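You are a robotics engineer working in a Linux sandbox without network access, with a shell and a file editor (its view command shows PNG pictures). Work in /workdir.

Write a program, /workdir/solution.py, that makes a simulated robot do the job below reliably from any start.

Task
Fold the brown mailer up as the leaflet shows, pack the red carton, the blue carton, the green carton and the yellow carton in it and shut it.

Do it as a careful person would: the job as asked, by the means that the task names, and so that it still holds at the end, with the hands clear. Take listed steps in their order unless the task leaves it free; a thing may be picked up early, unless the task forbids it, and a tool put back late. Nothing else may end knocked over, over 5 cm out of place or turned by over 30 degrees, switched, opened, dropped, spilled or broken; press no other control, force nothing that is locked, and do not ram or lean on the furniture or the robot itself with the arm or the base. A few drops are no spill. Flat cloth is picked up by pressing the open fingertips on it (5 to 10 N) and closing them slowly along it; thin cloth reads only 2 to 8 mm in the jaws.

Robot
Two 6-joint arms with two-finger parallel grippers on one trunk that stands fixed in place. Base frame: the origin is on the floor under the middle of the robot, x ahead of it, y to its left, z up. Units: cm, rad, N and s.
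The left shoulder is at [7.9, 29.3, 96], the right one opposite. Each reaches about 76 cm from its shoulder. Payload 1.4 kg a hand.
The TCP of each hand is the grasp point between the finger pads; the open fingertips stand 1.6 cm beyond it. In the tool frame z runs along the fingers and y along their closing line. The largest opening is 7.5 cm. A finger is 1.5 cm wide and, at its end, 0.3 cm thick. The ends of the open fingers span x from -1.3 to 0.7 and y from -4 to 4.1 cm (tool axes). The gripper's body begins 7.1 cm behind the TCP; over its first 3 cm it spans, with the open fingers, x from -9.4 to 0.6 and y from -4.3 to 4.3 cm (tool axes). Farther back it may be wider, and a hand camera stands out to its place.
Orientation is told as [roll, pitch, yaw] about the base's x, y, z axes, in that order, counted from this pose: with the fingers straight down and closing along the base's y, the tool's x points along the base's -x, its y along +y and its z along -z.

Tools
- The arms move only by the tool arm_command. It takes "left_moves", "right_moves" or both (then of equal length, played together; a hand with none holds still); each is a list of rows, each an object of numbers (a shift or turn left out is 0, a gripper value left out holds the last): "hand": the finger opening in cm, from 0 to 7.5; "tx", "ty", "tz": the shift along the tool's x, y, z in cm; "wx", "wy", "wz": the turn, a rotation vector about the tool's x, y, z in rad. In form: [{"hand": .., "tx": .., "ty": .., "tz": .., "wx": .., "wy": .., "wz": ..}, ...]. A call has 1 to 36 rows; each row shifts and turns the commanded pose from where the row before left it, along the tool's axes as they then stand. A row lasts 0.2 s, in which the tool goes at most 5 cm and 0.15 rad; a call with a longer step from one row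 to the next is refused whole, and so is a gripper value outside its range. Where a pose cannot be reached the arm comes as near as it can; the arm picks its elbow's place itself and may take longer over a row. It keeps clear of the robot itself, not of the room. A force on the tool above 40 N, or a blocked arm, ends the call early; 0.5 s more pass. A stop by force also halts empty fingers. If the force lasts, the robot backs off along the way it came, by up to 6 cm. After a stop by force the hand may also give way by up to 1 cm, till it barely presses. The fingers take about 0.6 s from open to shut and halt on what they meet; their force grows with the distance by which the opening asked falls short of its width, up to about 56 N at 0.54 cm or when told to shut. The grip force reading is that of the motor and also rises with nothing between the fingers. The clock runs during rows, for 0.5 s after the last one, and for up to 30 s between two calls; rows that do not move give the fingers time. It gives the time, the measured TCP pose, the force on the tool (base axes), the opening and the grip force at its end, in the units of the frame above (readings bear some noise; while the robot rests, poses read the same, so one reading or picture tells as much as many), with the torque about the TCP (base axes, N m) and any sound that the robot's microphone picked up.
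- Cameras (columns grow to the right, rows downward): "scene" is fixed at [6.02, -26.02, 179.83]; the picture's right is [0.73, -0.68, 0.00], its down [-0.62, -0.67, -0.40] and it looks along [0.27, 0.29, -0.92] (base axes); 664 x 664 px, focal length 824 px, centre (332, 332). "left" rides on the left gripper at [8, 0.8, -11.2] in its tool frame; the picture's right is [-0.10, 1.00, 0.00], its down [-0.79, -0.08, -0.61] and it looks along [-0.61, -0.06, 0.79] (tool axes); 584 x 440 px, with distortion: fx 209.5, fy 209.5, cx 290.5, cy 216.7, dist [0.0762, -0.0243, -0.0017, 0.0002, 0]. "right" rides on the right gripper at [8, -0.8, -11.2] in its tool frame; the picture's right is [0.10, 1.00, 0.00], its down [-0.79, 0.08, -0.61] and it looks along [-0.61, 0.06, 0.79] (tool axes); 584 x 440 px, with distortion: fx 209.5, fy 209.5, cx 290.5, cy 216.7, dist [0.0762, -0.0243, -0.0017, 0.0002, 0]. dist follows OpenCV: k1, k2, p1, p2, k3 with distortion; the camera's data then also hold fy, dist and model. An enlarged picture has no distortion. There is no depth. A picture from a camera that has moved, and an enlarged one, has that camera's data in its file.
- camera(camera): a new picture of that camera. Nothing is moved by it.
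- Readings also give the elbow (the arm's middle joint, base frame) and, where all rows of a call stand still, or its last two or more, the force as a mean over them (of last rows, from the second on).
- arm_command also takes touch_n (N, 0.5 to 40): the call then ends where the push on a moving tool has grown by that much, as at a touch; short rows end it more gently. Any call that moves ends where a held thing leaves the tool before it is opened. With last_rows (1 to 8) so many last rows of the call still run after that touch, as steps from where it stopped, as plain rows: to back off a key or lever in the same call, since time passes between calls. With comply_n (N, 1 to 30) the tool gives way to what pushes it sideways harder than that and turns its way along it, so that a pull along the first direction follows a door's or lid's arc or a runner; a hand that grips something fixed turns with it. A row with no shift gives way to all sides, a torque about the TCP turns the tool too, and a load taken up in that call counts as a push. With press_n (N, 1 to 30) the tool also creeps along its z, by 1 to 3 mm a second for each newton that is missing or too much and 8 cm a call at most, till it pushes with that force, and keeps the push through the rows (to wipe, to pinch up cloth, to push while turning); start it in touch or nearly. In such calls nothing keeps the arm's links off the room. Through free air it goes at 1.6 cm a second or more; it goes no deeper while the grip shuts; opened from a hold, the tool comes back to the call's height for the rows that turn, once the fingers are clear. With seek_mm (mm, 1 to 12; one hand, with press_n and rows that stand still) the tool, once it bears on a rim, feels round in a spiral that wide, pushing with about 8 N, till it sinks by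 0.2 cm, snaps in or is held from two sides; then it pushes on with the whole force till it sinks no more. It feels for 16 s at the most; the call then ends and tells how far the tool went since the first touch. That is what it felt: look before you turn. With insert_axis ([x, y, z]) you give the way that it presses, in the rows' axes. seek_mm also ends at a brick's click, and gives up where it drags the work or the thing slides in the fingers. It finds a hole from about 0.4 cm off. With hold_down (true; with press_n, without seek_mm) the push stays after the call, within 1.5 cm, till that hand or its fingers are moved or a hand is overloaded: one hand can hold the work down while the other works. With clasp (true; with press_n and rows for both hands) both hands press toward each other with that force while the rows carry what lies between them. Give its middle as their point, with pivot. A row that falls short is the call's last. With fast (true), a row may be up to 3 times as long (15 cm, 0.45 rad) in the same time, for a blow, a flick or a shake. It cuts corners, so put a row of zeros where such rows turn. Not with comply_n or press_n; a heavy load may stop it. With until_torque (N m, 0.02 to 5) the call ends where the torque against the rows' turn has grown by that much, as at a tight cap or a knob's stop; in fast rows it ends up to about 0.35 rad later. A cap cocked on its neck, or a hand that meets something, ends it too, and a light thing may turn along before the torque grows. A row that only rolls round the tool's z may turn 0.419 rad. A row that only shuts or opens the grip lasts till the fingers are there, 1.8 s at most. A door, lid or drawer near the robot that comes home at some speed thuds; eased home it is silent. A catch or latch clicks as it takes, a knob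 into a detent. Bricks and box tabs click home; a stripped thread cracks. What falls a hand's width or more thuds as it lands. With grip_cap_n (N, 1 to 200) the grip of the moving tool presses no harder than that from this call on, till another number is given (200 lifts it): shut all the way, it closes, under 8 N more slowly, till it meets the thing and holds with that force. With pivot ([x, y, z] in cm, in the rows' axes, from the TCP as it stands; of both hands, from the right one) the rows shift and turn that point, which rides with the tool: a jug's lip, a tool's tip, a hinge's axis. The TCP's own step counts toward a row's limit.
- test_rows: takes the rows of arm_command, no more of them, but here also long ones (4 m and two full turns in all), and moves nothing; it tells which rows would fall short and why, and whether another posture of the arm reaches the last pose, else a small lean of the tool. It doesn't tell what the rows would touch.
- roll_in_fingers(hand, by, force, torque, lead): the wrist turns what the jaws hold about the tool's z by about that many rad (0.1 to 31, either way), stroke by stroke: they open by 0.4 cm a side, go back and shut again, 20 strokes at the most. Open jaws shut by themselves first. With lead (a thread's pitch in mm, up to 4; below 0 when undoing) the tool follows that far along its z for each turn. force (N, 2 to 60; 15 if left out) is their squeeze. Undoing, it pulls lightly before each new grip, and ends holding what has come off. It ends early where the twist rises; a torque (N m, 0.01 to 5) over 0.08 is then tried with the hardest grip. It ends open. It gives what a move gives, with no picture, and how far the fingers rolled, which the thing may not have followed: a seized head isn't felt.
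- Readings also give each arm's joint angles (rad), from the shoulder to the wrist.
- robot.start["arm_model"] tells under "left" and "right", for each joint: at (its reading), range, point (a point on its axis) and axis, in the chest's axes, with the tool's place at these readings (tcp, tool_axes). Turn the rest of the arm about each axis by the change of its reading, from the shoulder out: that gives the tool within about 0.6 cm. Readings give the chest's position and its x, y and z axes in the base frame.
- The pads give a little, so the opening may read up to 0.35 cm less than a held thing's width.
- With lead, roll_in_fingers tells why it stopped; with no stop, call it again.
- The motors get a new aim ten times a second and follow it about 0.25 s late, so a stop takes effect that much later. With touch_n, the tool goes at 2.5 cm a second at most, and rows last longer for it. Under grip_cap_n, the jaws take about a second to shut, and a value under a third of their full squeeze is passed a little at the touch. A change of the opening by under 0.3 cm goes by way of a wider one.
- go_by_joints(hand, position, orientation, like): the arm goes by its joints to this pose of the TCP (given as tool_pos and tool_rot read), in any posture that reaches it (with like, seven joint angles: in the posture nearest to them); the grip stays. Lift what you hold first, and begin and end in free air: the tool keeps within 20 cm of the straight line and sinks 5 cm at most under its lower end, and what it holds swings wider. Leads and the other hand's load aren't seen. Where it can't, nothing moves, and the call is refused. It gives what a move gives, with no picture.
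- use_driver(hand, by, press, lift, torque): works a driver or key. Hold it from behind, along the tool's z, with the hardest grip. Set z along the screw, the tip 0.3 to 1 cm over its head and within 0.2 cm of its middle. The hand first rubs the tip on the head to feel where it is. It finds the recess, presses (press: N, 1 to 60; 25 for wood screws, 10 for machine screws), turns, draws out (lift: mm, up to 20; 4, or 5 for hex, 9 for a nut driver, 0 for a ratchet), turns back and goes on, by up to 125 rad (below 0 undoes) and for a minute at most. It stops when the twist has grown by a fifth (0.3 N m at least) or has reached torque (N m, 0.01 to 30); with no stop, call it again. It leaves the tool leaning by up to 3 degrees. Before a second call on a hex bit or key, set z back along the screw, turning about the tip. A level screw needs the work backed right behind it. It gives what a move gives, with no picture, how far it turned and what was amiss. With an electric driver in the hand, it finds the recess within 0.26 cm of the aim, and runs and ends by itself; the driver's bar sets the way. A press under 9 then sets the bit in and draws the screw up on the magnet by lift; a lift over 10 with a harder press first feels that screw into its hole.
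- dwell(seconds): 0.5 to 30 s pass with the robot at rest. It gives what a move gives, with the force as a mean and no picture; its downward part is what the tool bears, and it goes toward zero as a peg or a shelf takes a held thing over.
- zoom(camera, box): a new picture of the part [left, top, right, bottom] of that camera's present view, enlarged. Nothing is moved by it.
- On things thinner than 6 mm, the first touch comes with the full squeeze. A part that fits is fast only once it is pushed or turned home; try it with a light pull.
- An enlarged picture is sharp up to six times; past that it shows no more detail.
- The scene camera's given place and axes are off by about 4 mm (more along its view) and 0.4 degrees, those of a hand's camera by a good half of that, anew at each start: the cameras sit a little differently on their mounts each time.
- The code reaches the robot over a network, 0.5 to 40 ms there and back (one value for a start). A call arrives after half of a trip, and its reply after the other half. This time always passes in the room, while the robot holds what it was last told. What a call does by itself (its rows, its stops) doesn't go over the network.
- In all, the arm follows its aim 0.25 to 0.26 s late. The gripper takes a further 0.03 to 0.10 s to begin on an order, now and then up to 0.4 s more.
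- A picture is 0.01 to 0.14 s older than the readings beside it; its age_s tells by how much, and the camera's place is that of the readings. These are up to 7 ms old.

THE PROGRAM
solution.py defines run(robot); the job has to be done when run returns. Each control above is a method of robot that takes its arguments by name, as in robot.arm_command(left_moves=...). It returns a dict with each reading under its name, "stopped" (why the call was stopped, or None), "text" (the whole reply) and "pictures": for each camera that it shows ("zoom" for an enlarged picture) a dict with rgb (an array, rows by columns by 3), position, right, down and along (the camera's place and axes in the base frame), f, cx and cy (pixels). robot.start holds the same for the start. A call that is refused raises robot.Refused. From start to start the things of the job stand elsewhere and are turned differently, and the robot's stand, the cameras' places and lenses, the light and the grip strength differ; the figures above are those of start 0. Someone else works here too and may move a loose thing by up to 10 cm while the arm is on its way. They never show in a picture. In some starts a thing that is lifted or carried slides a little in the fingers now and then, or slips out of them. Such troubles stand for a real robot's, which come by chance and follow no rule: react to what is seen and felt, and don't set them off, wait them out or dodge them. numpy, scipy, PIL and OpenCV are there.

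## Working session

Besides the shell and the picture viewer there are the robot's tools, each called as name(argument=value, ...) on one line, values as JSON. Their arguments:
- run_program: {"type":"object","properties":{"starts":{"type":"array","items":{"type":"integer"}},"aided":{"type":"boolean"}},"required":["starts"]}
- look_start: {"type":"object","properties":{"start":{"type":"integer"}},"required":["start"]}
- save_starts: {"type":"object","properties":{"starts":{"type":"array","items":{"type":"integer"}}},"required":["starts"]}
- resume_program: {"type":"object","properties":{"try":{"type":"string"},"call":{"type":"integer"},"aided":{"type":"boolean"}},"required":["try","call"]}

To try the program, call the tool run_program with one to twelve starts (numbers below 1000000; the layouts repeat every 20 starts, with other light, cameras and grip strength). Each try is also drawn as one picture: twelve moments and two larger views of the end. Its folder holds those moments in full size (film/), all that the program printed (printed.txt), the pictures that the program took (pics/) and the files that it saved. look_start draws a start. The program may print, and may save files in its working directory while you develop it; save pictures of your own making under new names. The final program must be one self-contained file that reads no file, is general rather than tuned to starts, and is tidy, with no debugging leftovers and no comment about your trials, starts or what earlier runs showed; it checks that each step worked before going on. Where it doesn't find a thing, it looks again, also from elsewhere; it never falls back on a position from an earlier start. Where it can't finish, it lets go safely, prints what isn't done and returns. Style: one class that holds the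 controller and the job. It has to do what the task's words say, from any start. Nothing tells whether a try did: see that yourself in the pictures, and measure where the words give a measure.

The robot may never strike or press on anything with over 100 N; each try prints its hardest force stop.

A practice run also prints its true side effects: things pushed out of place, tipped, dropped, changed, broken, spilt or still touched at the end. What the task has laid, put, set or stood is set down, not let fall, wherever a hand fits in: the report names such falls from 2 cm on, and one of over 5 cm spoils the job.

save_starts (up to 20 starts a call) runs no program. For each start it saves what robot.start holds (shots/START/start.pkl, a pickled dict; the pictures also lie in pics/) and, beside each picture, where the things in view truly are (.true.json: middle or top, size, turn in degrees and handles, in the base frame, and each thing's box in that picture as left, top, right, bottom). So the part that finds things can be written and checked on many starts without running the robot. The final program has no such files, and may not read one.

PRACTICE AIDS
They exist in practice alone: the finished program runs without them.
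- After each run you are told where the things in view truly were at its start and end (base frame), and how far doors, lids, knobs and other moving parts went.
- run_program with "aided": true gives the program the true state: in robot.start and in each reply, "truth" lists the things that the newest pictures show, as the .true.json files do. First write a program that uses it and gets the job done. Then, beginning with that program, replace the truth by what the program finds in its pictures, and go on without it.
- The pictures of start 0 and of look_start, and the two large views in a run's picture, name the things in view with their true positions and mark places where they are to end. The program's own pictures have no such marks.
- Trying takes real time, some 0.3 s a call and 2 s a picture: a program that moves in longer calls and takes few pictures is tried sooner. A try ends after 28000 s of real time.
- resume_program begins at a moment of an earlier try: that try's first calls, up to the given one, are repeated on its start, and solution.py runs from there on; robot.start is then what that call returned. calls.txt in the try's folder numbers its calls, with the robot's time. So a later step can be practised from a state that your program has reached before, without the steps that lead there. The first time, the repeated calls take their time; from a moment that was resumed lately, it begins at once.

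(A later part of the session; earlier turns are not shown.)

```bash
cd /workdir/dev; cat exp0.py exp1.py st1.py st2.py st3.py st4.py
```

```text
np.set_printoptions(suppress=True,linewidth=200,precision=2)
L_,R_='left','right'
def ori(yaw,lu=0,lv=0):
    "yaw deg; fingers point toward +u by lu deg, toward +v by lv deg"
    return rv(np.radians([lv,-lu,0]))@rv([0,0,np.radians(yaw)])@R0
SH={'front wall':'F','back wall':'B','lid':'Lid','tuck flap':'T'}
for s_ in ('left','right'):
    for a_,b_ in (('front ear','fe'),('back ear','be'),('outer wall','o'),('wall top','t'),('inner wall','i'),('lid wing','w')): SH[s_+' '+a_]=s_[0].upper()+b_
class X(Bot):
    def __init__(s,robot):
        super().__init__(robot); s.ch={h:Chain(AM[h]) for h in (L_,R_)}; s.x={h:np.array(CAL[h]) for h in CAL}
        s.c=np.array([33.47,.27,74.]); s.B=rv([0,0,np.radians(7.05)]); s.q={h:s.qr(h) for h in s.ch}; s.aim={h:s.tip(h) for h in s.ch}
    def qr(s,h): return s.ch[h].ik(*s.meas(h),np.array(s.last[h+'_joint angles'])[[0,1,3,4,5,6]])[0]
    def tip(s,h):
        p,R=truepose(s.ch[h],s.x[h],s.qr(h)); return s.B.T@(p+R[:,2]*1.6-s.c),s.B.T@R
    def path(s,h,way,step):
        out=[]; p0,Ra=s.aim[h]
        for w in way:
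            p=np.array(w[0],float); R=w[1] if len(w)>1 and w[1] is not None else Ra; g=w[2] if len(w)>2 else None; r=logr(R@Ra.T)
            n=int(max(1,np.ceil(np.linalg.norm(p-p0)/step),np.ceil(np.linalg.norm(r)/min(.12,step*.12))))
            for k in range(1,n+1): out.append((p0+(p-p0)*k/n,rv(r*k/n)@Ra,g))
            p0,Ra=p,R
        s.aim[h]=(p0,Ra); rows=[]
        for p,R,g in out:
            R=s.B@R; a,A,s.q[h],mg=readpose(s.ch[h],s.x[h],s.B@p+s.c-R[:,2]*1.6,R,s.q[h])
            if mg<.02: s.say('LIMIT',h,p,s.q[h])
            rr=s.rows(h,a,A,4.9)
            if g is not None: rr[0]['hand']=float(g)
            rows+=rr
        return rows
    def mv(s,h,*way,step=3.,tag='',**kw):
        rows=s.path(h,way,step)
        for k in range(0,len(rows),36): s.last=s.r.arm_command(**{h+'_moves':rows[k:k+36]},**kw)
        s.rep(h,tag)
        if s.last['stopped'] or 'out of reach' in s.last['text']:
            for k in (L_,R_):
                if k==h or s.last['stopped']: s.cmd[k]=s.meas(k); s.aim[k]=s.tip(k); s.q[k]=s.qr(k)
    def rep(s,h,tag=''):
        L=s.last; s.say(tag,L['t'],h[0],'aim',s.aim[h][0],'at',s.tip(h)[0],'F',(s.B.T@L[h+'_contact_force']).round(1),'w',L[h+'_gripper_width'],L['stopped'] or '',[l for l in L['text'].split('\n') if 'sound' in l or 'short' in l or 'hear' in l] or '',s.tr(L))
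    def tr(s,L):
        o=''
        for t in L.get('truth',[]):
            if t['name']=='brown mailer': o+='box%s %d/%d'%((s.B.T@(t['centre']-s.c)).round(1),t['yaw']+83,t['tilt'])
            if 'now' in t and abs(t['now'])>.4: o+=' %s=%d'%(SH[t['name'][13:]],t['now'])
        return o
    def shot(s,p=(3,0,3),rad=22): s.say('   pic',s.tr(s.zoom(s.B@p+s.c,rad)))
    def hcam(s,h): s.say('   pic',s.tr(s.keep(s.r.camera(camera=h),h)))
def arc(h0,out,r,a):
    a=np.radians(a); return np.array(h0,float)+r*np.cos(a)*np.array(out)+[0,0,r*np.sin(a)]
KPJ=np.array([250,380,250,12,10,10.])
class Y(X):
    "waypoints (p,R,grip,force)"
    def __init__(s,robot):
        super().__init__(robot); s.F={h:np.zeros(3) for h in s.ch}
    def path(s,h,way,step):
        out=[]; p0,Ra=s.aim[h]; F0=s.F[h]
        for w in way:
            w=list(w)+[None]*4
            p=p0 if w[0] is None else np.array(w[0],float); R=Ra if w[1] is None else w[1]; g=w[2]; F=F0 if w[3] is None else np.array(w[3],float)*np.ones(3); r=logr(R@Ra.T)
            n=int(max(1,np.ceil(np.linalg.norm(p-p0)/step),np.ceil(np.linalg.norm(r)/min(.12,step*.12)),np.ceil(np.linalg.norm(F-F0)/4)))
            for k in range(1,n+1): out.append((p0+(p-p0)*k/n,rv(r*k/n)@Ra,g,F0+(F-F0)*k/n))
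            p0,Ra,F0=p,R,F
        s.aim[h]=(p0,Ra); s.F[h]=F0; rows=[]
        for p,R,g,F in out:
            R=s.B@R; a,A,s.q[h],mg=readpose(s.ch[h],s.x[h],s.B@p+s.c-R[:,2]*1.6,R,s.q[h])
            if mg<.02: s.say('LIMIT',h,p,round(mg*57))
            _,_,P,Ax=s.ch[h].fk(s.q[h],True); a,A=s.ch[h].fk(s.q[h]+np.cross(Ax,a+A[:,2]*1.6-P)@(s.B@F)/100/KPJ)
            rr=s.rows(h,a,A,4.9)
            if g is not None: rr[0]['hand']=float(g)
            rows+=rr
        return rows
    def mv(s,h,*way,step=3.,tag=None,still=0,**kw):
        rows=s.path(h,way,step)+[dict(tx=0.)]*still
        for k in range(0,len(rows),36): s.last=s.r.arm_command(**{h+'_moves':rows[k:k+36]},**kw)
        if tag is not None or s.last['stopped'] or 'HIT' in s.last['text'] or 'out of reach' in s.last['text']: s.rep(h,tag)
        if s.last['stopped'] or 'out of reach' in s.last['text']:
            for k in (L_,R_):
                if k==h or s.last['stopped']: s.cmd[k]=s.meas(k); s.aim[k]=s.tip(k); s.q[k]=s.qr(k); s.F[k]=np.zeros(3)
    def stiff(s,h):
        a,A,P,Ax=s.ch[h].fk(s.q[h],True); J=s.B.T@np.cross(Ax,a+A[:,2]*1.6-P).T; return np.linalg.inv((J/KPJ)@J.T/100+np.eye(3)*.02)
    def push(s,h,*way,fmax=15,step=1.,tag=None,gain=.85):
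        for w in way:
            s.mv(h,w,step=step); F=s.F[h]+gain*s.stiff(h)@(s.aim[h][0]-s.tip(h)[0]); s.F[h]=F*min(1,fmax/np.linalg.norm(F))
        if tag: s.rep(h,tag)
    def both(s,W,step=3.,tag=None,still=0):
        rows={h:s.path(h,W[h],step) for h in W}; n=max(map(len,rows.values()))+still
        for k in range(0,n,36): s.last=s.r.arm_command(**{h+'_moves':(rows[h]+[dict(tx=0.)]*n)[:n][k:k+36] for h in W})
        if tag is not None or s.last['stopped'] or 'HIT' in s.last['text'] or 'out of reach' in s.last['text']: s.rep(list(W)[0],tag)
    def resync(s):
        for h in (L_,R_):
            p,R=s.meas(h); s.last=s.r.go_by_joints(hand=h,position=[float(x) for x in p+[0,0,.3]],orientation=s.last[h+'_tool_rot']); s.cmd[h]=(p+[0,0,.3],R); s.aim[h]=s.tip(h)
    def ang(s,n):
        for t in s.last.get('truth',[]):
            if 'now' in t: s.__dict__.setdefault('known',{})[SH[t['name'][13:]]]=round(float(t['now']),1)
        return s.__dict__.get('known',{}).get(n)
    def force(s,h): return (s.B.T@s.last[h+'_contact_force']).round(1)
    def setframe(s,c,yaw):
        c=np.r_[c[:2],74.]; B=rv([0,0,np.radians(yaw)])
        for h in s.ch: s.aim[h]=(B.T@(s.B@s.aim[h][0]+s.c-c),B.T@s.B@s.aim[h][1]); s.F[h]=B.T@s.B@s.F[h]
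        s.c,s.B=c,B
    def track(s):
        for t in s.last.get('truth',[]):
            if t['name']=='brown mailer': s.setframe(t['centre'],t['yaw']+90)
    def tr(s,L):
        o=''; s.__dict__.setdefault('known',{}).update({SH[t['name'][13:]]:t['now'] for t in L.get('truth',[]) if 'now' in t})
        for t in L.get('truth',[]):
            if t['name']=='brown mailer': o+='box%s %d/%d'%(np.round(t['centre'],1)-[0,0,74],t['yaw']+90,t['tilt'])
            if t['name']=='brown mailer lid' and 'pivot' in t: d=s.B.T@(t['pivot']-s.c); o+=' B~%d'%np.degrees(np.arctan2(d[2]-.15,d[0]-5.15))
            if 'now' in t and abs(t['now'])>1.5: o+=' %s=%d'%(SH[t['name'][13:]],t['now'])
        return o
def about(H,w,p,R):
    Q=rv(np.radians(w)); return (Q@(np.array(p)-H)+H,Q@R)
def pad(p,O,g,s=1):
    "tip pose that puts the pad of finger s at p"
    return (np.array(p,float)-s*O[:,1]*g/2,O,g)
def other(h): return R_ if h==L_ else L_
def sg(h): return 1 if h==L_ else -1
def Fo(F): return (None,None,None,F)
def hold(b,h,p,O,F=22):
    p=np.array([*p,.3]); b.mv(h,(p+[0,0,9]-6*O[:,2],O,0),(p+[0,0,1.7],)); b.mv(h,(p,),Fo([0,0,-F]),step=.5,tag='hold')
def away(b,h):
    p,O=b.aim[h]; b.mv(h,(p+[0,0,1],None,None,0),(p+[0,0,8]-5*O[:,2],),([-5,32*sg(h),18],ori(0)))
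def pry(b,h,u,v0,L,pre,top=42):
    o=other(h); s=sg(h); O=ori(0,0,0); P=lambda r,a,z=0:arc([u,s*(v0+.25),z],[0,s,0],r,a)
    b.mv(h,(P(L+.7,0,6),O,0),(P(L+.7,0,1),))
    b.mv(h,(P(L+.45,0),),Fo([0,0,-4.5]),step=.4)
    b.both({h:[(P(L,0),None,None,[0,-min(pre,8.5)*s,-4.5])],o:[Fo([0,pre*.35*s,-24])]},step=.4,still=2,tag='edge')
    b.mv(h,(P(L,7),None,None,[0,-pre*s,0]),*[(P(L,a),None,None,[0,-np.interp(a,[27,42],[pre,3.5])*s,0]) for a in np.linspace(15,top,5)],step=.35,tag='arc')
    b.both({h:[(P(L+1,0)+[0,0,3.7],None,None,0)],o:[Fo([0,0,-20])]},step=1,tag='release')
def stage1(b,h=L_,X=33.5,out=True):
    o=other(h); s=sg(h); n=h[0].upper()+'be'
    hold(b,o,(3.8,-5*s),ori(0,0,8*s))
    b.mv(h,([7,18*s,15],ori(0),0))
    for k in range(4):
        b.track(); pry(b,h,7.3,8.5,4.72,11 if (b.ang(n) or 0)<4 else 4)
        if b.ang(n) is None or b.ang(n)>11: break
    else: return
    b.track(); psi=15; O=rv([0,np.radians(psi),0])@ori(0,0,-30*s); u=7; G=arc([u,8.5*s,.15],[0,s,0],1.5,60)
    b.mv(h,pad([u,14.5*s,4],ori(0,0,-30*s),4,s),pad([u,13.6*s,.6],ori(0,0,-30*s),4,s))
    b.mv(h,pad([u,12*s,.6],ori(0,0,-30*s),4,s),pad(G,O,4,s),step=.8,tag='scoop')
    b.mv(h,*[pad(G,O,g,s) for g in (3,2,1,0)],still=3,tag='pinch')
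    away(b,o); H=[5.15,0,.15]; top=-68
    b.mv(h,*[about(H,[0,a,0],G,O) for a in np.linspace(0,top,7)],step=.6,tag='tilt')
    b.mv(h,*[about(H,[0,a,0],G,O) for a in np.linspace(top,top*.4,4)],step=.6,tag='rest')
    b.track(); a=b.aim[h]; b.setframe([X,4*s],0); b.mv(h,a,step=.7,tag='drag')
    if out: p,O=b.aim[h]; b.mv(h,(p,O,6),still=2); b.mv(h,(p-5*O[:,2],),step=1,tag='out')
def stage2(b,h=L_):
    o=other(h); s=sg(h); b.track()
    b.mv(h,([10,20*s,12],ori(0,0,-30*s),0))
    hold(b,o,(0,-16.5*s),ori(0,0,8*s),24)
    b.track()
    def W(r,a,F=0,lean=0,v=-3.5,psi=0):
        n=np.array([-np.sin(np.radians(a)),0,np.cos(np.radians(a))]); return (arc([5.15,v*s,.15],[1,0,0],r,a)+[.6,0,0]-.15*n,rv([0,np.radians(psi),0])@ori(0,0,-lean*s),None,n*F)
    b.mv(h,([21,12*s,9],ori(0,0,-45*s)),([21.5,10*s,3],),([21.5,5.5*s,3],),tag='under')
    b.mv(h,*[W(17,a,0,45,5.5) for a in (25,45,65,85)],W(16,88,0,25,2,4),W(11,90,0,15,psi=4),W(9,94,1,4,psi=4),step=1.5,tag='90')
    for r,a,F in ((8,100,2.5),(8,110,3),(7.5,120,3),(6,130,3),(4.9,140,8),(4.7,150,18),(4.6,160,23),(4.6,168,23)):
        b.mv(h,W(r,a,F,4),step=1,tag=str(a))
        if a in (168,): b.shot()
    b.mv(h,W(5.1,150),W(6.5,125),W(8.3,105),W(9.5,88,0,10,0),step=1.2,tag='back')
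    b.mv(h,([9,5*s,11],ori(0,0,-25*s)),([8,19*s,14],ori(0))); b.shot()
def stage3(b,h=R_,X=39):
    o=other(h); s=sg(h); b.track(); away(b,h)
    d=X-b.c[0]; O=ori(90*s,35,15*s)
    b.mv(o,([-2,-16*s,14],ori(45*s,15,10*s),0),([0,0,8],O),([3,0,3],)); b.mv(o,([4.8+d,0,3],),step=1,tag='slid'); b.track()
    a=b.ang('B') or 88; O=ori(90*s,35,15*s)
    b.mv(o,([1,0,5],),([1,0,18.5],O)); b.mv(o,(arc([5.15,0,.15],[1,0,0],18.3,a),),(arc([5.15,0,.15],[1,0,0],17.5,a-28),),step=1,tag='tilted')
    def W(a,F,lu=30,r=4.8,v=-3.5):
        n=np.array([np.sin(np.radians(a)),0,np.cos(np.radians(a))]); return (arc([-5.15,v*s,.15],[-1,0,0],r,a)-.35*n,ori(-90*s,lu,-20*s),None,rv([0,.3*(a>135),0])@n*F)
    H=np.array([-5.15,3.5*s,.15]); O=rv([0,-np.radians(35),0])@ori(-90*s,0,-20*s); G=arc(H,[-1,0,0],2.2,55); k=1 if O[0,1]<0 else -1
    b.mv(h,([-10,14*s,12],ori(-45*s,15,-20*s),5),pad(G+[-5,0,5],O,5,k),pad(G+[-2,0,0],O,5,k)); b.mv(h,pad(G,O,5,k),step=1,tag='under')
    b.mv(o,([2,-3*s,19],),([-2,-16*s,16],ori(45*s,15,10*s)),tag='leant'); b.shot()
    b.mv(h,*[pad(G,O,g,k) for g in (4,3,2,1,0)],still=3,tag='pinch')
    b.mv(h,*[about(H,[0,a,0],G,O) for a in (15,30,42)],step=.6,tag='swung')
    b.mv(h,*[about(H,[0,a,0],G,O) for a in (30,15,-3)],step=.6,tag='rest')
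    b.track(); a=b.aim[h]; b.setframe([X,0],0); b.mv(h,a,step=.7,tag='drag')
    p,O=b.aim[h]; b.mv(h,(p,O,3),still=2); b.mv(h,(p-5*O[:,2],),step=1,tag='out'); b.track()
    hold(b,o,(0,-16.5*s),ori(0,0,8*s),24)
    b.mv(h,(W(35,0,35,6.5)[0],None,0),W(35,0,35),W(55,1,35),W(80,2,20),W(110,3,10),W(125,4,10),step=.8,tag='125')
    b.mv(o,Fo([-4,0,-26]))
    for a,F in ((140,6),(150,14),(160,20),(168,20)): b.mv(h,W(a,F,10),step=1,tag=str(a))
    b.mv(h,*[W(a,0,10) for a in (150,120,90,70)],([-9,0,9],),step=1.2,tag='back'); b.shot()
def grab(b,h,th=82):
    s=sg(h); b.track(); O=rv([0,np.radians(th-90),0])@ori(-90*s,0,-42*s); G=arc([-5.15,4*s,.15],[-1,0,0],3.5,th); A=arc([-5.15,4*s,.15],[-1,0,0],3.5,b.ang('F') or 80)
    b.mv(h,([-6,14*s,14],ori(-60*s,0,-30*s),3),(A+[0,0,5],O),(A,)); b.mv(h,(A,O,0),(G,),still=3); b.track(); b.setframe([36.5,0],0); b.mv(h,(G,O),step=1); b.mv(h,Fo([0,0,-12]),tag='grab')
def drop(b,h):
    s=sg(h); p,O=b.aim[h]; b.mv(h,Fo(0),(p,O,3),still=2); b.mv(h,(p+[0,0,5],),([-6,18*s,14],ori(-45*s,0,-30*s),0))
def eartip(e,s,a,th=82,r=3.3,hh=2.2):
    a=np.radians(a); th=np.radians(th); up=np.array([np.cos(th),0,np.sin(th)]); n=np.array([-np.sin(th),0,np.cos(th)])
    return (np.array([5.15,8.5,.15])+hh*up+(r*np.sin(a)-.45*np.cos(a))*n+[0,r*np.cos(a)+.55*np.sin(a),0])*[e,s,1]
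def ears(b,h):
    s=sg(h); b.track()
    Q=lambda a:rv([0,0,s*np.radians(np.interp(a,[-30,20,120],[-8,10,55]))])@ori(0,0,-47*s); E=lambda a,r=3.4:eartip(1,s,a,72,r,2.4)
    b.mv(h,([2,18*s,7],Q(-30),0),([10,15*s,2.5],),([10,11*s,1.5],)); b.mv(h,*[(E(a),Q(a)) for a in (-30,0,22,45,68,90,110,130,148)],step=1,tag='be')
    b.mv(h,(E(110),Q(110)),(E(65),Q(80)),([0,14*s,6],Q(0)),step=1.5,tag='off')
    O=ori(-90*s,0,-35*s)
    b.mv(h,([-9.5,12*s,8],O,0),([-9.5,11.5*s,2],)); b.mv(h,*[(eartip(-1,s,a),) for a in np.linspace(0,163,8)],step=1,tag='fe')
    b.mv(h,(eartip(-1,s,130),),(eartip(-1,s,90),),(eartip(-1,s,80,hh=7.5),),([-4,18*s,11],ori(-45*s,0,-30*s)),step=1.5); b.shot()
def stage4(b):
    away(b,R_); p,O=b.aim[L_]; b.mv(L_,(p+[0,0,1],None,None,0),(p+[0,0,8],))
    grab(b,L_); ears(b,R_); drop(b,L_); grab(b,R_); ears(b,L_)
```

```bash
cd /workdir/dev; cat st5.py st6.py; cat model.py sim.py hinge.py dry.py
```

```text
def QS(s,lean,lu): return rv([0,-np.radians(lu),0])@ori(0,0,-lean*s)
def SA(s,u,lu,H,r,a,lean,F):
    n=np.array([0,-s*np.sin(np.radians(a)),np.cos(np.radians(a))]); return (arc([u,H[0]*s,H[1]],[0,s,0],r,a)-.35*n,QS(s,lean,lu),None,n*F)
def lidpose(s,th,v=6.2):
    return about([5.15,0,.15],[0,90-th,0],[5.15,v*s,8+(v-6.2)*.36],ori(-90*s,0,-70*s))
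def lidhold(b,h,th):
    s=sg(h); b.track()
    b.mv(h,([-2,20*s,13],ori(-90*s,0,-55*s),5),lidpose(s,th,15)); b.mv(h,lidpose(s,th),step=2); b.mv(h,(None,None,0),still=3,tag='lidpinch')
    b.mv(h,*[lidpose(s,t) for t in np.linspace(th,91,4)],Fo([0,0,-8]),step=.7,tag='lidhold')
def lift(b,h,u=1):
    o=other(h); s=sg(h); b.track(); G,OG=b.aim[o]
    b.mv(h,([u,24*s,6],QS(s,45,0),0)); p,R=about([0,-8.83*s,0],[3*s,0,0],G,OG)
    b.mv(o,Fo(0),(p+[0,0,1.5],R),step=1,tag='lifted')
    b.mv(h,([u,22*s,.5],),([u,18.5*s,.5],),step=1.5); b.mv(o,(G,OG),Fo([0,0,-8]),step=1,tag='down'); b.track()
def two(s,P,Q,lu=0):
    "pads at P (inner) and Q (outer), left-hand coordinates"
    P=np.array(P)*[1,s,1]; Q=np.array(Q)*[1,s,1]; g=np.linalg.norm(Q-P); y=(Q-P)/g*s; z=np.array([np.tan(np.radians(lu)),0,-1]); z-=y*(z@y); z/=np.linalg.norm(z)
    return (P+Q)/2,np.array([np.cross(y,z),y,z]).T,min(g,7.5)
def side(b,h,u=-2.3,lu=18,front=True):
    o=other(h); s=sg(h); b.track()
    A=lambda *a,lu=lu:SA(s,u,lu,*a)
    b.mv(h,*[A((8.83,.15),9.5,a,l,1.5,lu=lu*a/60) for a,l in ((20,45),(40,45),(60,40))],step=1,tag='o60')
    b.mv(h,*[A((8.83,.15),9.5,a,l,1.5) for a,l in ((78,30),(95,25))],step=1,tag='o95'); b.shot()
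    b.mv(h,A((8.83,5.65),4.2,120,30,2.5),step=.7,tag='t120')
    T=[(145,(-3,9.5,5)),(148,(-7,9.6,5)),(150,(-7.6,7.5,4.8)),(150,(-5.5,7.5,4.6)),(170,(-5.5,7.5,4.6)),(188,(-5.5,7.5,4)),(190,(-6.2,9.4,4)),(192,(-4.5,9.7,3.6)),(195,(-2.3,9.2,3.2))]
    if not front: T=[(145,(u,9.3,5)),(170,(u,9.2,4)),(195,(u,9.2,3.2))]
    for a,Q in T+[(210,(u,9.1,2.8)),(225,(u,9.1,2.5)),(240,(u,9.1,2.3)),(255,(u,9.1,2.1))]:
        P,_,_,F=SA(1,u,0,(8.83,5.65),4.2,a,0,2.5) if a<=180 else SA(1,u,0,(8.2,5.65),3.6,a,0,2.5)
        for k in range(3):
            b.mv(h,(*two(s,P,Q,lu),F*[1,0,1]),step=.7,tag='a%d'%a)
            if not b.last['stopped']: break
        if a in (188,): b.shot()
    R=QS(s,0,lu); b.mv(h,([u,8.5*s,1.6],R,0,0),step=.3,still=3,grip_cap_n=12,tag='shut')
    for f in (12,22,30):
        b.mv(h,([u,8.5*s,1.6],R,0,[0,0,-f]),still=3,tag='down%d'%f)
        if 'click' in b.last['text']: break
    b.mv(h,Fo(0),(None,None,3),still=2,tag='open',grip_cap_n=200); b.mv(h,([u-3,8.5*s,9],),([-6,18*s,14],),tag='off'); b.shot()
def stage5(b): drop(b,R_); lidhold(b,R_,b.ang('B') or 65); b.shot(); lift(b,L_); side(b,L_)
def hzoom(b,h,P,rad):
    c=b.r.camera(camera=h)['pictures'][h]; p,R=b.tip(h); m=b.meas(h); d=m[1]@R.T@(np.array(P)-p+R[:,2]*1.6)+m[0]-c['position']; z=d@c['along']
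    x=d@c['right']/z*c['f']+c['cx']; y=d@c['down']/z*c['f']+c['cy']; q=rad/z*c['f']
    b.say('   pic',b.tr(b.r.zoom(camera=h,box=[int(max(0,x-q*1.33)),int(max(0,y-q)),int(min(584,x+q*1.33)),int(min(440,y+q))])))
def probe(b):
    h=L_; s=1; u=-2.3; R=QS(1,0,18)
    b.mv(R_,(None,None,5),still=2); b.mv(R_,lidpose(-1,88,15),([0,-15,10],),([1.5,-3,7],ori(100,0,35),7.5),tag='look'); look=lambda:hzoom(b,R_,[0,8,3],5); look()
    b.track(); b.mv(h,([u,8.3,2.3],R,2.4),tag='open')
    b.mv(h,([u,8.4,2.5],R,1.8),([u,8.5,3],R,1.2),([u,8.5,3.3],R,.7),step=.15,still=2,tag='up'); look()
    b.mv(h,([u,8.5,3],R,2.4),([u,8.5,1.2],),tag='low'); b.mv(h,(None,None,0),still=3,tag='shut'); look()
    for l in (10,20,-10,0): b.mv(h,(None,QS(1,l,18)),step=.5,tag='lean%d'%l)
    look(); b.mv(h,(None,None,3),still=2,tag='open'); b.mv(h,([u-3,8.5*s,9],),([-6,18*s,14],),tag='off'); look()
def probe(b):
    h=L_; s=1; u=-2.3; R=QS(1,0,18)
    p,O=b.aim[R_]; b.mv(R_,about([5.15,0,.15],[0,-3,0],p,O),Fo([-1,0,-3]),tag='B')
    b.mv(h,([u,7.8,2.3],R,2.6),([u,7.8,1.4],),tag='open')
    b.mv(h,([u,8.5,1.4],R,0),step=.2,still=3,grip_cap_n=12,tag='shut'); b.mv(h,Fo(0),still=10,tag='wait')
    b.mv(R_,Fo(0),(None,None,5),still=2,tag='rel'); b.mv(R_,lidpose(-1,88,15),([-8,-12,10],ori(90,0,50),0),([-8,2,4.8],),tag='front'); b.track()
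    for f in (0,3,6): b.mv(R_,([-5.7,2,4.8],None,None,[f,0,0]),step=1,still=1,tag='F%d'%f)
    b.mv(R_,([-8,2,4.8],None,None,0),([-8,-3,9],),([1.5,-4,7],ori(100,0,40),7.5),tag='look'); look=lambda:hzoom(b,R_,[0,8,3],5); look()
    for f in (12,22,30): b.mv(h,Fo([0,0,-f]),still=3,tag='down%d'%f)
    look(); b.mv(h,Fo(0),(None,None,1.3),still=2,tag='1.3'); b.mv(h,(None,None,3),still=2,tag='open'); look()
def wallhold(b,h,u=-2,lean=35):
    s=sg(h); b.track(); b.mv(h,([u,8.5*s,2.5],QS(s,0,lean),3)); b.mv(h,(None,None,0),still=3,grip_cap_n=200,tag='wallhold')
def stage6(b):
    wallhold(b,L_); b.mv(R_,([-6,-12,12],ori(45,0,30),0),([-2,-24,9],QS(-1,45,0)))
    b.track(); G,OG=b.aim[L_]; b.mv(L_,about([0,8.83,0],[-5,0,0],G+[0,0,.3],OG),step=1,tag='lifted')
    b.mv(R_,([-2,-22.5,.5],),([-2,-18.5,.5],),step=1.5); b.mv(L_,(G,OG),Fo([0,0,-8]),step=1,tag='down'); side(b,R_,front=False)
"""My own MuJoCo stand-in of the cell, built from measurements."""
import numpy as np, mujoco, pickle, cv2
from scipy.spatial.transform import Rotation as Rot
exec(open('/workdir/dev/lib0.py').read()); exec(open('/workdir/dev/kin.py').read())
f=lambda v:' '.join('%.6f'%x for x in np.ravel(v)); m_=lambda v:f(np.array(v)/100)
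quat=lambda R:f(np.roll(Rot.from_matrix(R).as_quat(),1))
def slab(z,x0,t,tb=None,i=0): return [(.6,i,z),(.6,t,z),(x0,i,z),(x0,tb or t,z)]
FING=[slab(0,-.55,.2)+slab(-1.3,-1.8,.47)+slab(-2.7,-3.15,.75),slab(-2.7,-3.15,.75)+slab(-4.8,-5.3,1.5),slab(-4.8,-5.3,1.5)+slab(-6.6,-9.4,2.2)+slab(-7.8,-9.4,2.4)]
def arm_xml(h,ch):
    P,A=ch.pt,ch.ax; R=ch.R; tip=ch.p+R[:,2]*1.6; T=lambda v:tip+R@v; n=h[0]
    up=np.cross(P[3]-P[2],A[2]); up/=np.linalg.norm(up); up*=np.sign(up[2]); out=P[4]-T([-4.4,0,-17.9]); out=A[4]*np.sign(out@A[4])
    cap=lambda nm,a,b,r,t='capsule':f'<geom name="{n}_{nm}" class="{n}" type="{t}" fromto="{m_(a)} {m_(b)}" size="{r/100}"/>'
    box=lambda nm,c,s:f'<geom name="{n}_{nm}" class="{n}" type="box" pos="{m_(T(c))}" quat="{quat(R)}" size="{m_(s)}"/>'
    G=['',cap('upper',P[1],P[2],3.5),cap('fore',P[2]+up*5.8,P[3],3.5),cap('l4',P[3],P[4]+out*2.5,2.8)+cap('m5',P[4],P[4]+out*5.7,3.,'cylinder'),
       cap('m6',T([-4.4,0,-14.8]),T([-4.4,0,-20.5]),2.9,'cylinder'),
       cap('mg',T([-4.4,0,-9]),T([-4.4,0,-14.8]),2.9,'cylinder')+box('rail',[-4.4,0,-8.6],[5,4.3,.8])+box('plug',[-8.4,0,-10.5],[1,1.5,1.5])+box('cam',[8.7,.8 if n=='l' else -.8,-13.8],[1.3,1.1,1.3])+box('stalk',[3,0,-13.8],[5,.5,.5])]
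    G[5]+=f'<site name="{n}_tip" pos="{m_(tip)}" quat="{quat(R)}"/>'
    for s in (1,-1):
        G[5]+=f'<body name="{n}_f{s}" pos="{m_(tip)}" quat="{quat(R)}" gravcomp="1"><joint name="{n}_g{s}" type="slide" axis="0 {s} 0" range="0 .0375" armature="1" damping="150"/><inertial pos="-.02 0 -.05" mass=".07" diaginertia="5e-5 5e-5 5e-5"/>'+''.join(f'<geom name="{n}_f{s}_{k}" class="{n}" type="mesh" mesh="f{s}_{k}"/>' for k in range(3))+'</body>'
    com=[P[0],(P[1]+P[2])/2,(P[2]+P[3])/2,P[4],P[5],T([-4.4,0,-11])]; mass=[.2,1.47,.98,.47,.4,.55]; x=''
    for i in range(6):
        x+=f'<body name="{n}{i}" gravcomp="1"><inertial pos="{m_(com[i])}" mass="{mass[i]}" diaginertia="{f([mass[i]*.002]*3)}"/><joint name="{n}{i}" pos="{m_(P[i])}" axis="{f(A[i])}" ref="{ch.q0[i]}" range="{f(ch.lim[i])}" armature="{.032 if i<3 else .002}" damping="{KD[i]}" frictionloss="{FR[i]}" solimpfriction=".999 .9999 .001"/>{G[i]}'
    return x+'</body>'*6
KP=[250,380,250,12,10,10]; KD=[14,20,14,1.5,1.5,1.5]; FR=[.4,1.,.8,.09,.08,.08]
# panels: name, parent, pivot(u,v), axis, convex pieces
def panels():
    rect=lambda a,b,c,d:[(a,c),(b,c),(b,d),(a,d)]
    ear=np.array([(10.43,8.5),(10.27,10.75),(8.83,13.22),(5.8,13.22),(5.42,12.85),(5.42,8.5)])
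    tk=[(20.55,7.25),(23.15,7.25),(24.0,7.08),(24.72,6.6),(25.2,5.88),(25.37,5.03)]
    out=[('base',None,None,None,[rect(-5.15,5.15,-8.83,8.83)]),('F','base',(-5.15,0),(0,1,0),[rect(-10.62,-5.15,1.08,8.5),rect(-10.62,-5.15,-8.5,-1.08),rect(-9.6,-5.15,-1.08,1.08)]),('B','base',(5.15,0),(0,-1,0),[rect(5.15,10.65,-8.5,8.5)]),
         ('Lid','B',(10.65,0),(0,-1,0),[rect(10.65,20.55,-7.72,7.72)]),('T','Lid',(20.55,0),(0,-1,0),[tk+[(u,-v) for u,v in tk[::-1]]])]
    for S,s in (('L',1),('R',-1)):
        for nm,par,v,poly in (('fe','F',8.5,ear*[-1,1]),('be','B',8.5,ear),('o','base',8.83,[(-5.15,8.83),(5.15,8.83),(5.28,9.4),(5.28,14.33),(-5.28,14.33),(-5.28,9.4)]),('t',S+'o',14.33,rect(-4.87,4.87,14.33,15.)),
              ('i',S+'t',15.,[(-4.85,15),(4.85,15),(4.56,20.3),(-4.56,20.3)]),('w','Lid',7.72,[(10.87,7.72),(11.0,8.4),(11.35,9.2),(11.85,9.9),(12.8,10.8),(13.85,11.55),(15.0,12.3),(18.25,12.3),(19.85,7.72)])):
            out.append((S+nm,par,(0,s*v),(s,0,0),[np.array(poly)*[1,s]]))
    return out
PAN=panels()
def build(AM,c=(33.47,.27),yaw=.123,extra='',mu=1.,mut=.38,muc=.42):
    ch={h:Chain(AM[h]) for h in AM}; assets=''
    for s in (1,-1):
        for k in range(3): assets+=f'<mesh name="f{s}_{k}" vertex="{m_(np.array(FING[k])*[1,s,1])}"/>'
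    def body(nm):
        nonlocal assets
        _,par,piv,ax,polys=[p for p in PAN if p[0]==nm][0]
        x=f'<body name="base" pos="{m_([*c,74.15])}" euler="0 0 {yaw}"><freejoint name="base"/>' if par is None else f'<body name="{nm}"><joint name="{nm}" pos="{m_([*piv,0])}" axis="{f(ax)}" range="-2 3.1" armature="2e-6"/>'
        for k,p in enumerate(polys):
            assets+=f'<mesh name="p{nm}{k}" vertex="{m_([(u,v,z) for u,v in p for z in (-.15,.15)])}"/>'
            x+=f'<geom name="p_{nm}_{k}" type="mesh" mesh="p{nm}{k}" density="170" contype="4" conaffinity="15" priority="3" friction="{muc}" rgba=".75 .6 .4 1"/>'
        return x+''.join(body(p[0]) for p in PAN if p[1]==nm)+'</body>'
    B=body('base')
    xml=f'''<mujoco><compiler angle="radian"/><option timestep=".001" integrator="implicitfast" cone="elliptic" impratio="10"/>
<default><geom solref=".004 1" solimp=".95 .99 .001"/><default class="l"><geom contype="1" conaffinity="14" priority="2" friction="{mu}" rgba=".3 .35 .5 1"/></default><default class="r"><geom contype="2" conaffinity="13" priority="2" friction="{mu}" rgba=".3 .45 .35 1"/></default></default>
<asset>{assets}</asset><worldbody><geom name="table" type="box" pos=".45 0 .72" size=".35 .5 .02" contype="8" conaffinity="7" priority="1" friction="{mut}" rgba=".6 .6 .6 1"/>
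<geom name="beam" type="box" pos=".05 0 .828" size=".118 .44 .03" contype="8" conaffinity="7" group="2"/>{arm_xml('left',ch['left'])}{arm_xml('right',ch['right'])}{B}{extra}</worldbody>
<equality><joint joint1="l_g1" joint2="l_g-1" solref=".003 1"/><joint joint1="r_g1" joint2="r_g-1" solref=".003 1"/></equality>
<actuator>{''.join(''.join(f'<position joint="{n}{i}" kp="{KP[i]}"/>' for i in range(6))+f'<position joint="{n}_g1" kp="40000" forcerange="-112 112"/>' for n in 'lr')}</actuator></mujoco>'''
    m=mujoco.MjModel.from_xml_string(xml); return m,mujoco.MjData(m),ch
def render(m,d,eye,at,n=300,fov=.35):
    eye=np.array(eye)/100; a=np.array(at)/100-eye; a/=np.linalg.norm(a); r=np.cross(a,[0,0,1.]); r/=np.linalg.norm(r); dn=np.cross(a,r)
    g=np.linspace(-fov,fov,n); V=(a+g[None,:,None]*r+g[:,None,None]*dn).reshape(-1,3); V/=np.linalg.norm(V,axis=1)[:,None]
    gid=np.zeros(n*n,np.int32); dist=np.zeros(n*n); N=np.zeros(n*n*3)
    mujoco.mj_multiRay(m,d,eye,V.ravel(),np.array([1,1,0,0,0,0],np.uint8),1,-1,gid,dist,N,n*n,3.)
    sh=.7+.3*(N.reshape(-1,3)@[-.45,.35,.8]); im=(m.geom_rgba[gid,:3]*sh[:,None]*255).reshape(n,n,3); b=m.geom_bodyid[gid].reshape(n,n)
    im[:-1,:-1][(b[1:,:-1]!=b[:-1,:-1])|(b[:-1,1:]!=b[:-1,:-1])]*=.4
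    return im.astype('u1')[...,::-1].copy()
from model import *
exec(open('/workdir/dev/exp0.py').read().split('class X')[0]); LONG={v:k for k,v in SH.items()}
HL=dict(F=17,B=17,Lid=15.4,T=14.5,**{s+k:v for s in 'LR' for k,v in dict(fe=5,be=5,o=10.3,t=9.7,i=9.7,w=9).items()})
exec(open('/workdir/dev/hinge.py').read())
class Sim:
    class Refused(Exception): pass
    def __init__(s,start=14,c=(33.47,.27),yaw=.123,**kw):
        S=pickle.load(open(f'/workdir/shots/{start}/start.pkl','rb')); s.m,s.d,s.ch=build(S['arm_model'],c,yaw,**kw); m,d=s.m,s.d
        s.q={h:s.ch[h].q0.copy() for h in s.ch}; s.cmd={h:s.ch[h].fk(s.q[h]) for h in s.ch}; s.g={h:7.5 for h in s.ch}; s.gc=dict(s.g); d.qpos[[6,7,14,15]]=.0375
        s.hn=list(HL); s.hq=[m.joint(n).qposadr[0] for n in s.hn]; s.hv=[m.joint(n).dofadr[0] for n in s.hn]; s.hinge=Hinge(s); s.frames=[]; s.bad={}; s.names=[m.geom(i).name for i in range(m.ngeom)]
        s.advance(s.q,.2); s.start=dict(S,**s.read()); s.start['pictures']=S['pictures']
    def advance(s,q,T):
        n=max(1,int(round(T/.01))); d=s.d
        for k in range(1,n+1):
            for h,o in (('left',0),('right',7)):
                d.ctrl[o:o+6]=s.q[h]+(q[h]-s.q[h])*k/n; s.gc[h]+=np.clip(s.g[h]-s.gc[h],-.125,.125); d.ctrl[o+6]=(s.gc[h]-(.25 if s.gc[h]==0 else 0))/200
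            mujoco.mj_step(s.m,d,10); s.hinge.step(.01)
            if k%10==0:
                for a,b in d.contact.geom:
                    a,b=sorted((s.names[a],s.names[b]))
                    if (a[:2]=='l_' and b[:2]=='r_') or a=='beam' or any(x[:2] in('l_','r_') and x[2:4] not in('f1','f-') for x in (a,b)): s.bad[(a,b)]=1
        s.q=dict(q)
    def read(s):
        d=s.d; r=dict(t=round(d.time,1),stopped=None,text='',pictures={})
        for h,o in (('left',0),('right',8)):
            q=d.qpos[o:o+6].copy(); p,R,P,A=s.ch[h].fk(q,True); J=np.r_[np.cross(A,p-P).T/100,A.T]; W=np.linalg.solve(J.T,(q-s.q[h])*KP)
            r.update({h+'_tool_pos':p.round(2).tolist(),h+'_tool_rot':Rot.from_matrix(R@R0).as_euler('xyz').round(3).tolist(),h+'_joint angles':np.insert(q,2,0).tolist(),h+'_gripper_width':round((d.qpos[o+6]+d.qpos[o+7])*100,2),h+'_contact_force':W[:3].round(1).tolist(),h+'_ft_torque':W[3:].tolist()})
        b=d.body('base'); M=b.xmat.reshape(3,3)
        r['truth']=[dict(name='brown mailer',centre=b.xpos*100,yaw=np.degrees(np.arctan2(M[1,0],M[0,0]))-90,tilt=np.degrees(np.arccos(min(1,M[2,2]))))]+[dict(name='brown mailer '+LONG[n],now=np.degrees(d.qpos[i])) for n,i in zip(s.hn,s.hq)]
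        if s.bad: r['text']='sound HIT '+str(list(s.bad)); s.bad={}
        return r
    def arm_command(s,left_moves=(),right_moves=(),**kw):
        M=dict(left=left_moves,right=right_moves)
        for k in range(max(map(len,M.values()))):
            q=dict(s.q)
            for h in M:
                if not M[h]: continue
                r=M[h][k]; p,R=s.cmd[h]; s.cmd[h]=(p+R@[r.get(a,0) for a in('tx','ty','tz')],R@rv([r.get(a,0) for a in('wx','wy','wz')])); q[h],mg=s.ch[h].ik(*s.cmd[h],s.q[h]); s.g[h]=r.get('hand',s.g[h])
            s.advance(q,.2)
        s.advance(s.q,.5); return s.read()
    def go_by_joints(s,hand,position,orientation):
        s.cmd[hand]=(np.array(position),rpy(orientation)); q=dict(s.q); q[hand]=s.ch[hand].ik(*s.cmd[hand],s.q[hand])[0]; s.advance(q,1); return s.read()
    def dump(s,n): pickle.dump((s.d.qpos.copy(),s.hinge.top,s.q,s.cmd,s.g,s.gc),open(f'/tmp/state_{n}.pkl','wb'))
    def load(s,n):
        s.d.qpos[:],s.hinge.top,s.q,s.cmd,s.g,s.gc=pickle.load(open(f'/tmp/state_{n}.pkl','rb')); s.hinge.step(0); s.advance(s.q,.2); s.start.update(s.read(),pictures=s.start['pictures'])
    def dwell(s,seconds): s.advance(s.q,seconds); return s.read()
    def snap(s,tag=''):
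        c=s.d.body('base').xpos*100+[0,0,4]; im=np.vstack([render(s.m,s.d,c+e,c,260,.33) for e in ([-50,8,38],[-25,55,30])]); cv2.putText(im,'%.0f %s'%(s.d.time,tag),(3,12),0,.45,(0,255,255)); s.frames.append(im)
    def zoom(s,**k): s.snap(); return s.read()
    camera=zoom
    def film(s,out='/workdir/dev/s.png',cols=6):
        F=s.frames+[s.frames[0]*0]*(-len(s.frames)%min(cols,len(s.frames))); cv2.imwrite(out,np.vstack([np.hstack(F[i:i+cols]) for i in range(0,len(F),cols)]))
class Hinge:
    def __init__(h,s):
        h.s=s; h.M=np.array([HL[n] for n in s.hn])*.01; h.j=[s.m.joint(n).id for n in s.hn]; h.top=np.array([np.full(len(h.j),.23),np.zeros(len(h.j))]); s.m.dof_damping[s.hv]=.02*h.M; h.step(0)
    def step(h,dt):
        s=h.s; q=s.d.qpos[s.hq]; top=h.top[0]=np.maximum(h.top[0],abs(q)); e=.23+.42*(top-.23); h.top[1]=np.clip(h.top[1],q-e,q+e)
        s.m.qpos_spring[s.hq]=h.top[1]; s.m.jnt_stiffness[h.j]=h.M*(.8+.35*np.exp(-(top-.23)/.6))/e
import runpy,os,sys
from sim import *
r=Sim(); os.chdir('/tmp'); G=runpy.run_path('/workdir/solution.py')
for v in G['CAL'].values(): v[:]=[0]*24
if len(sys.argv)>2 and sys.argv[2]!='0': r.load(sys.argv[2])
G['run'](r)
if len(sys.argv)>3: r.dump(sys.argv[3])
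if r.frames: r.film()
L=open('log.txt').read().split('\n'); bad=[l for l in L if 'HIT' in l or 'LIMIT' in l]
if len(sys.argv)>1: print('\n'.join([l for l in L if l not in bad][:int(sys.argv[1])]))
print(len(bad),'bad'); print('\n'.join(l[:200] for l in bad[::max(1,len(bad)//5)]))
```

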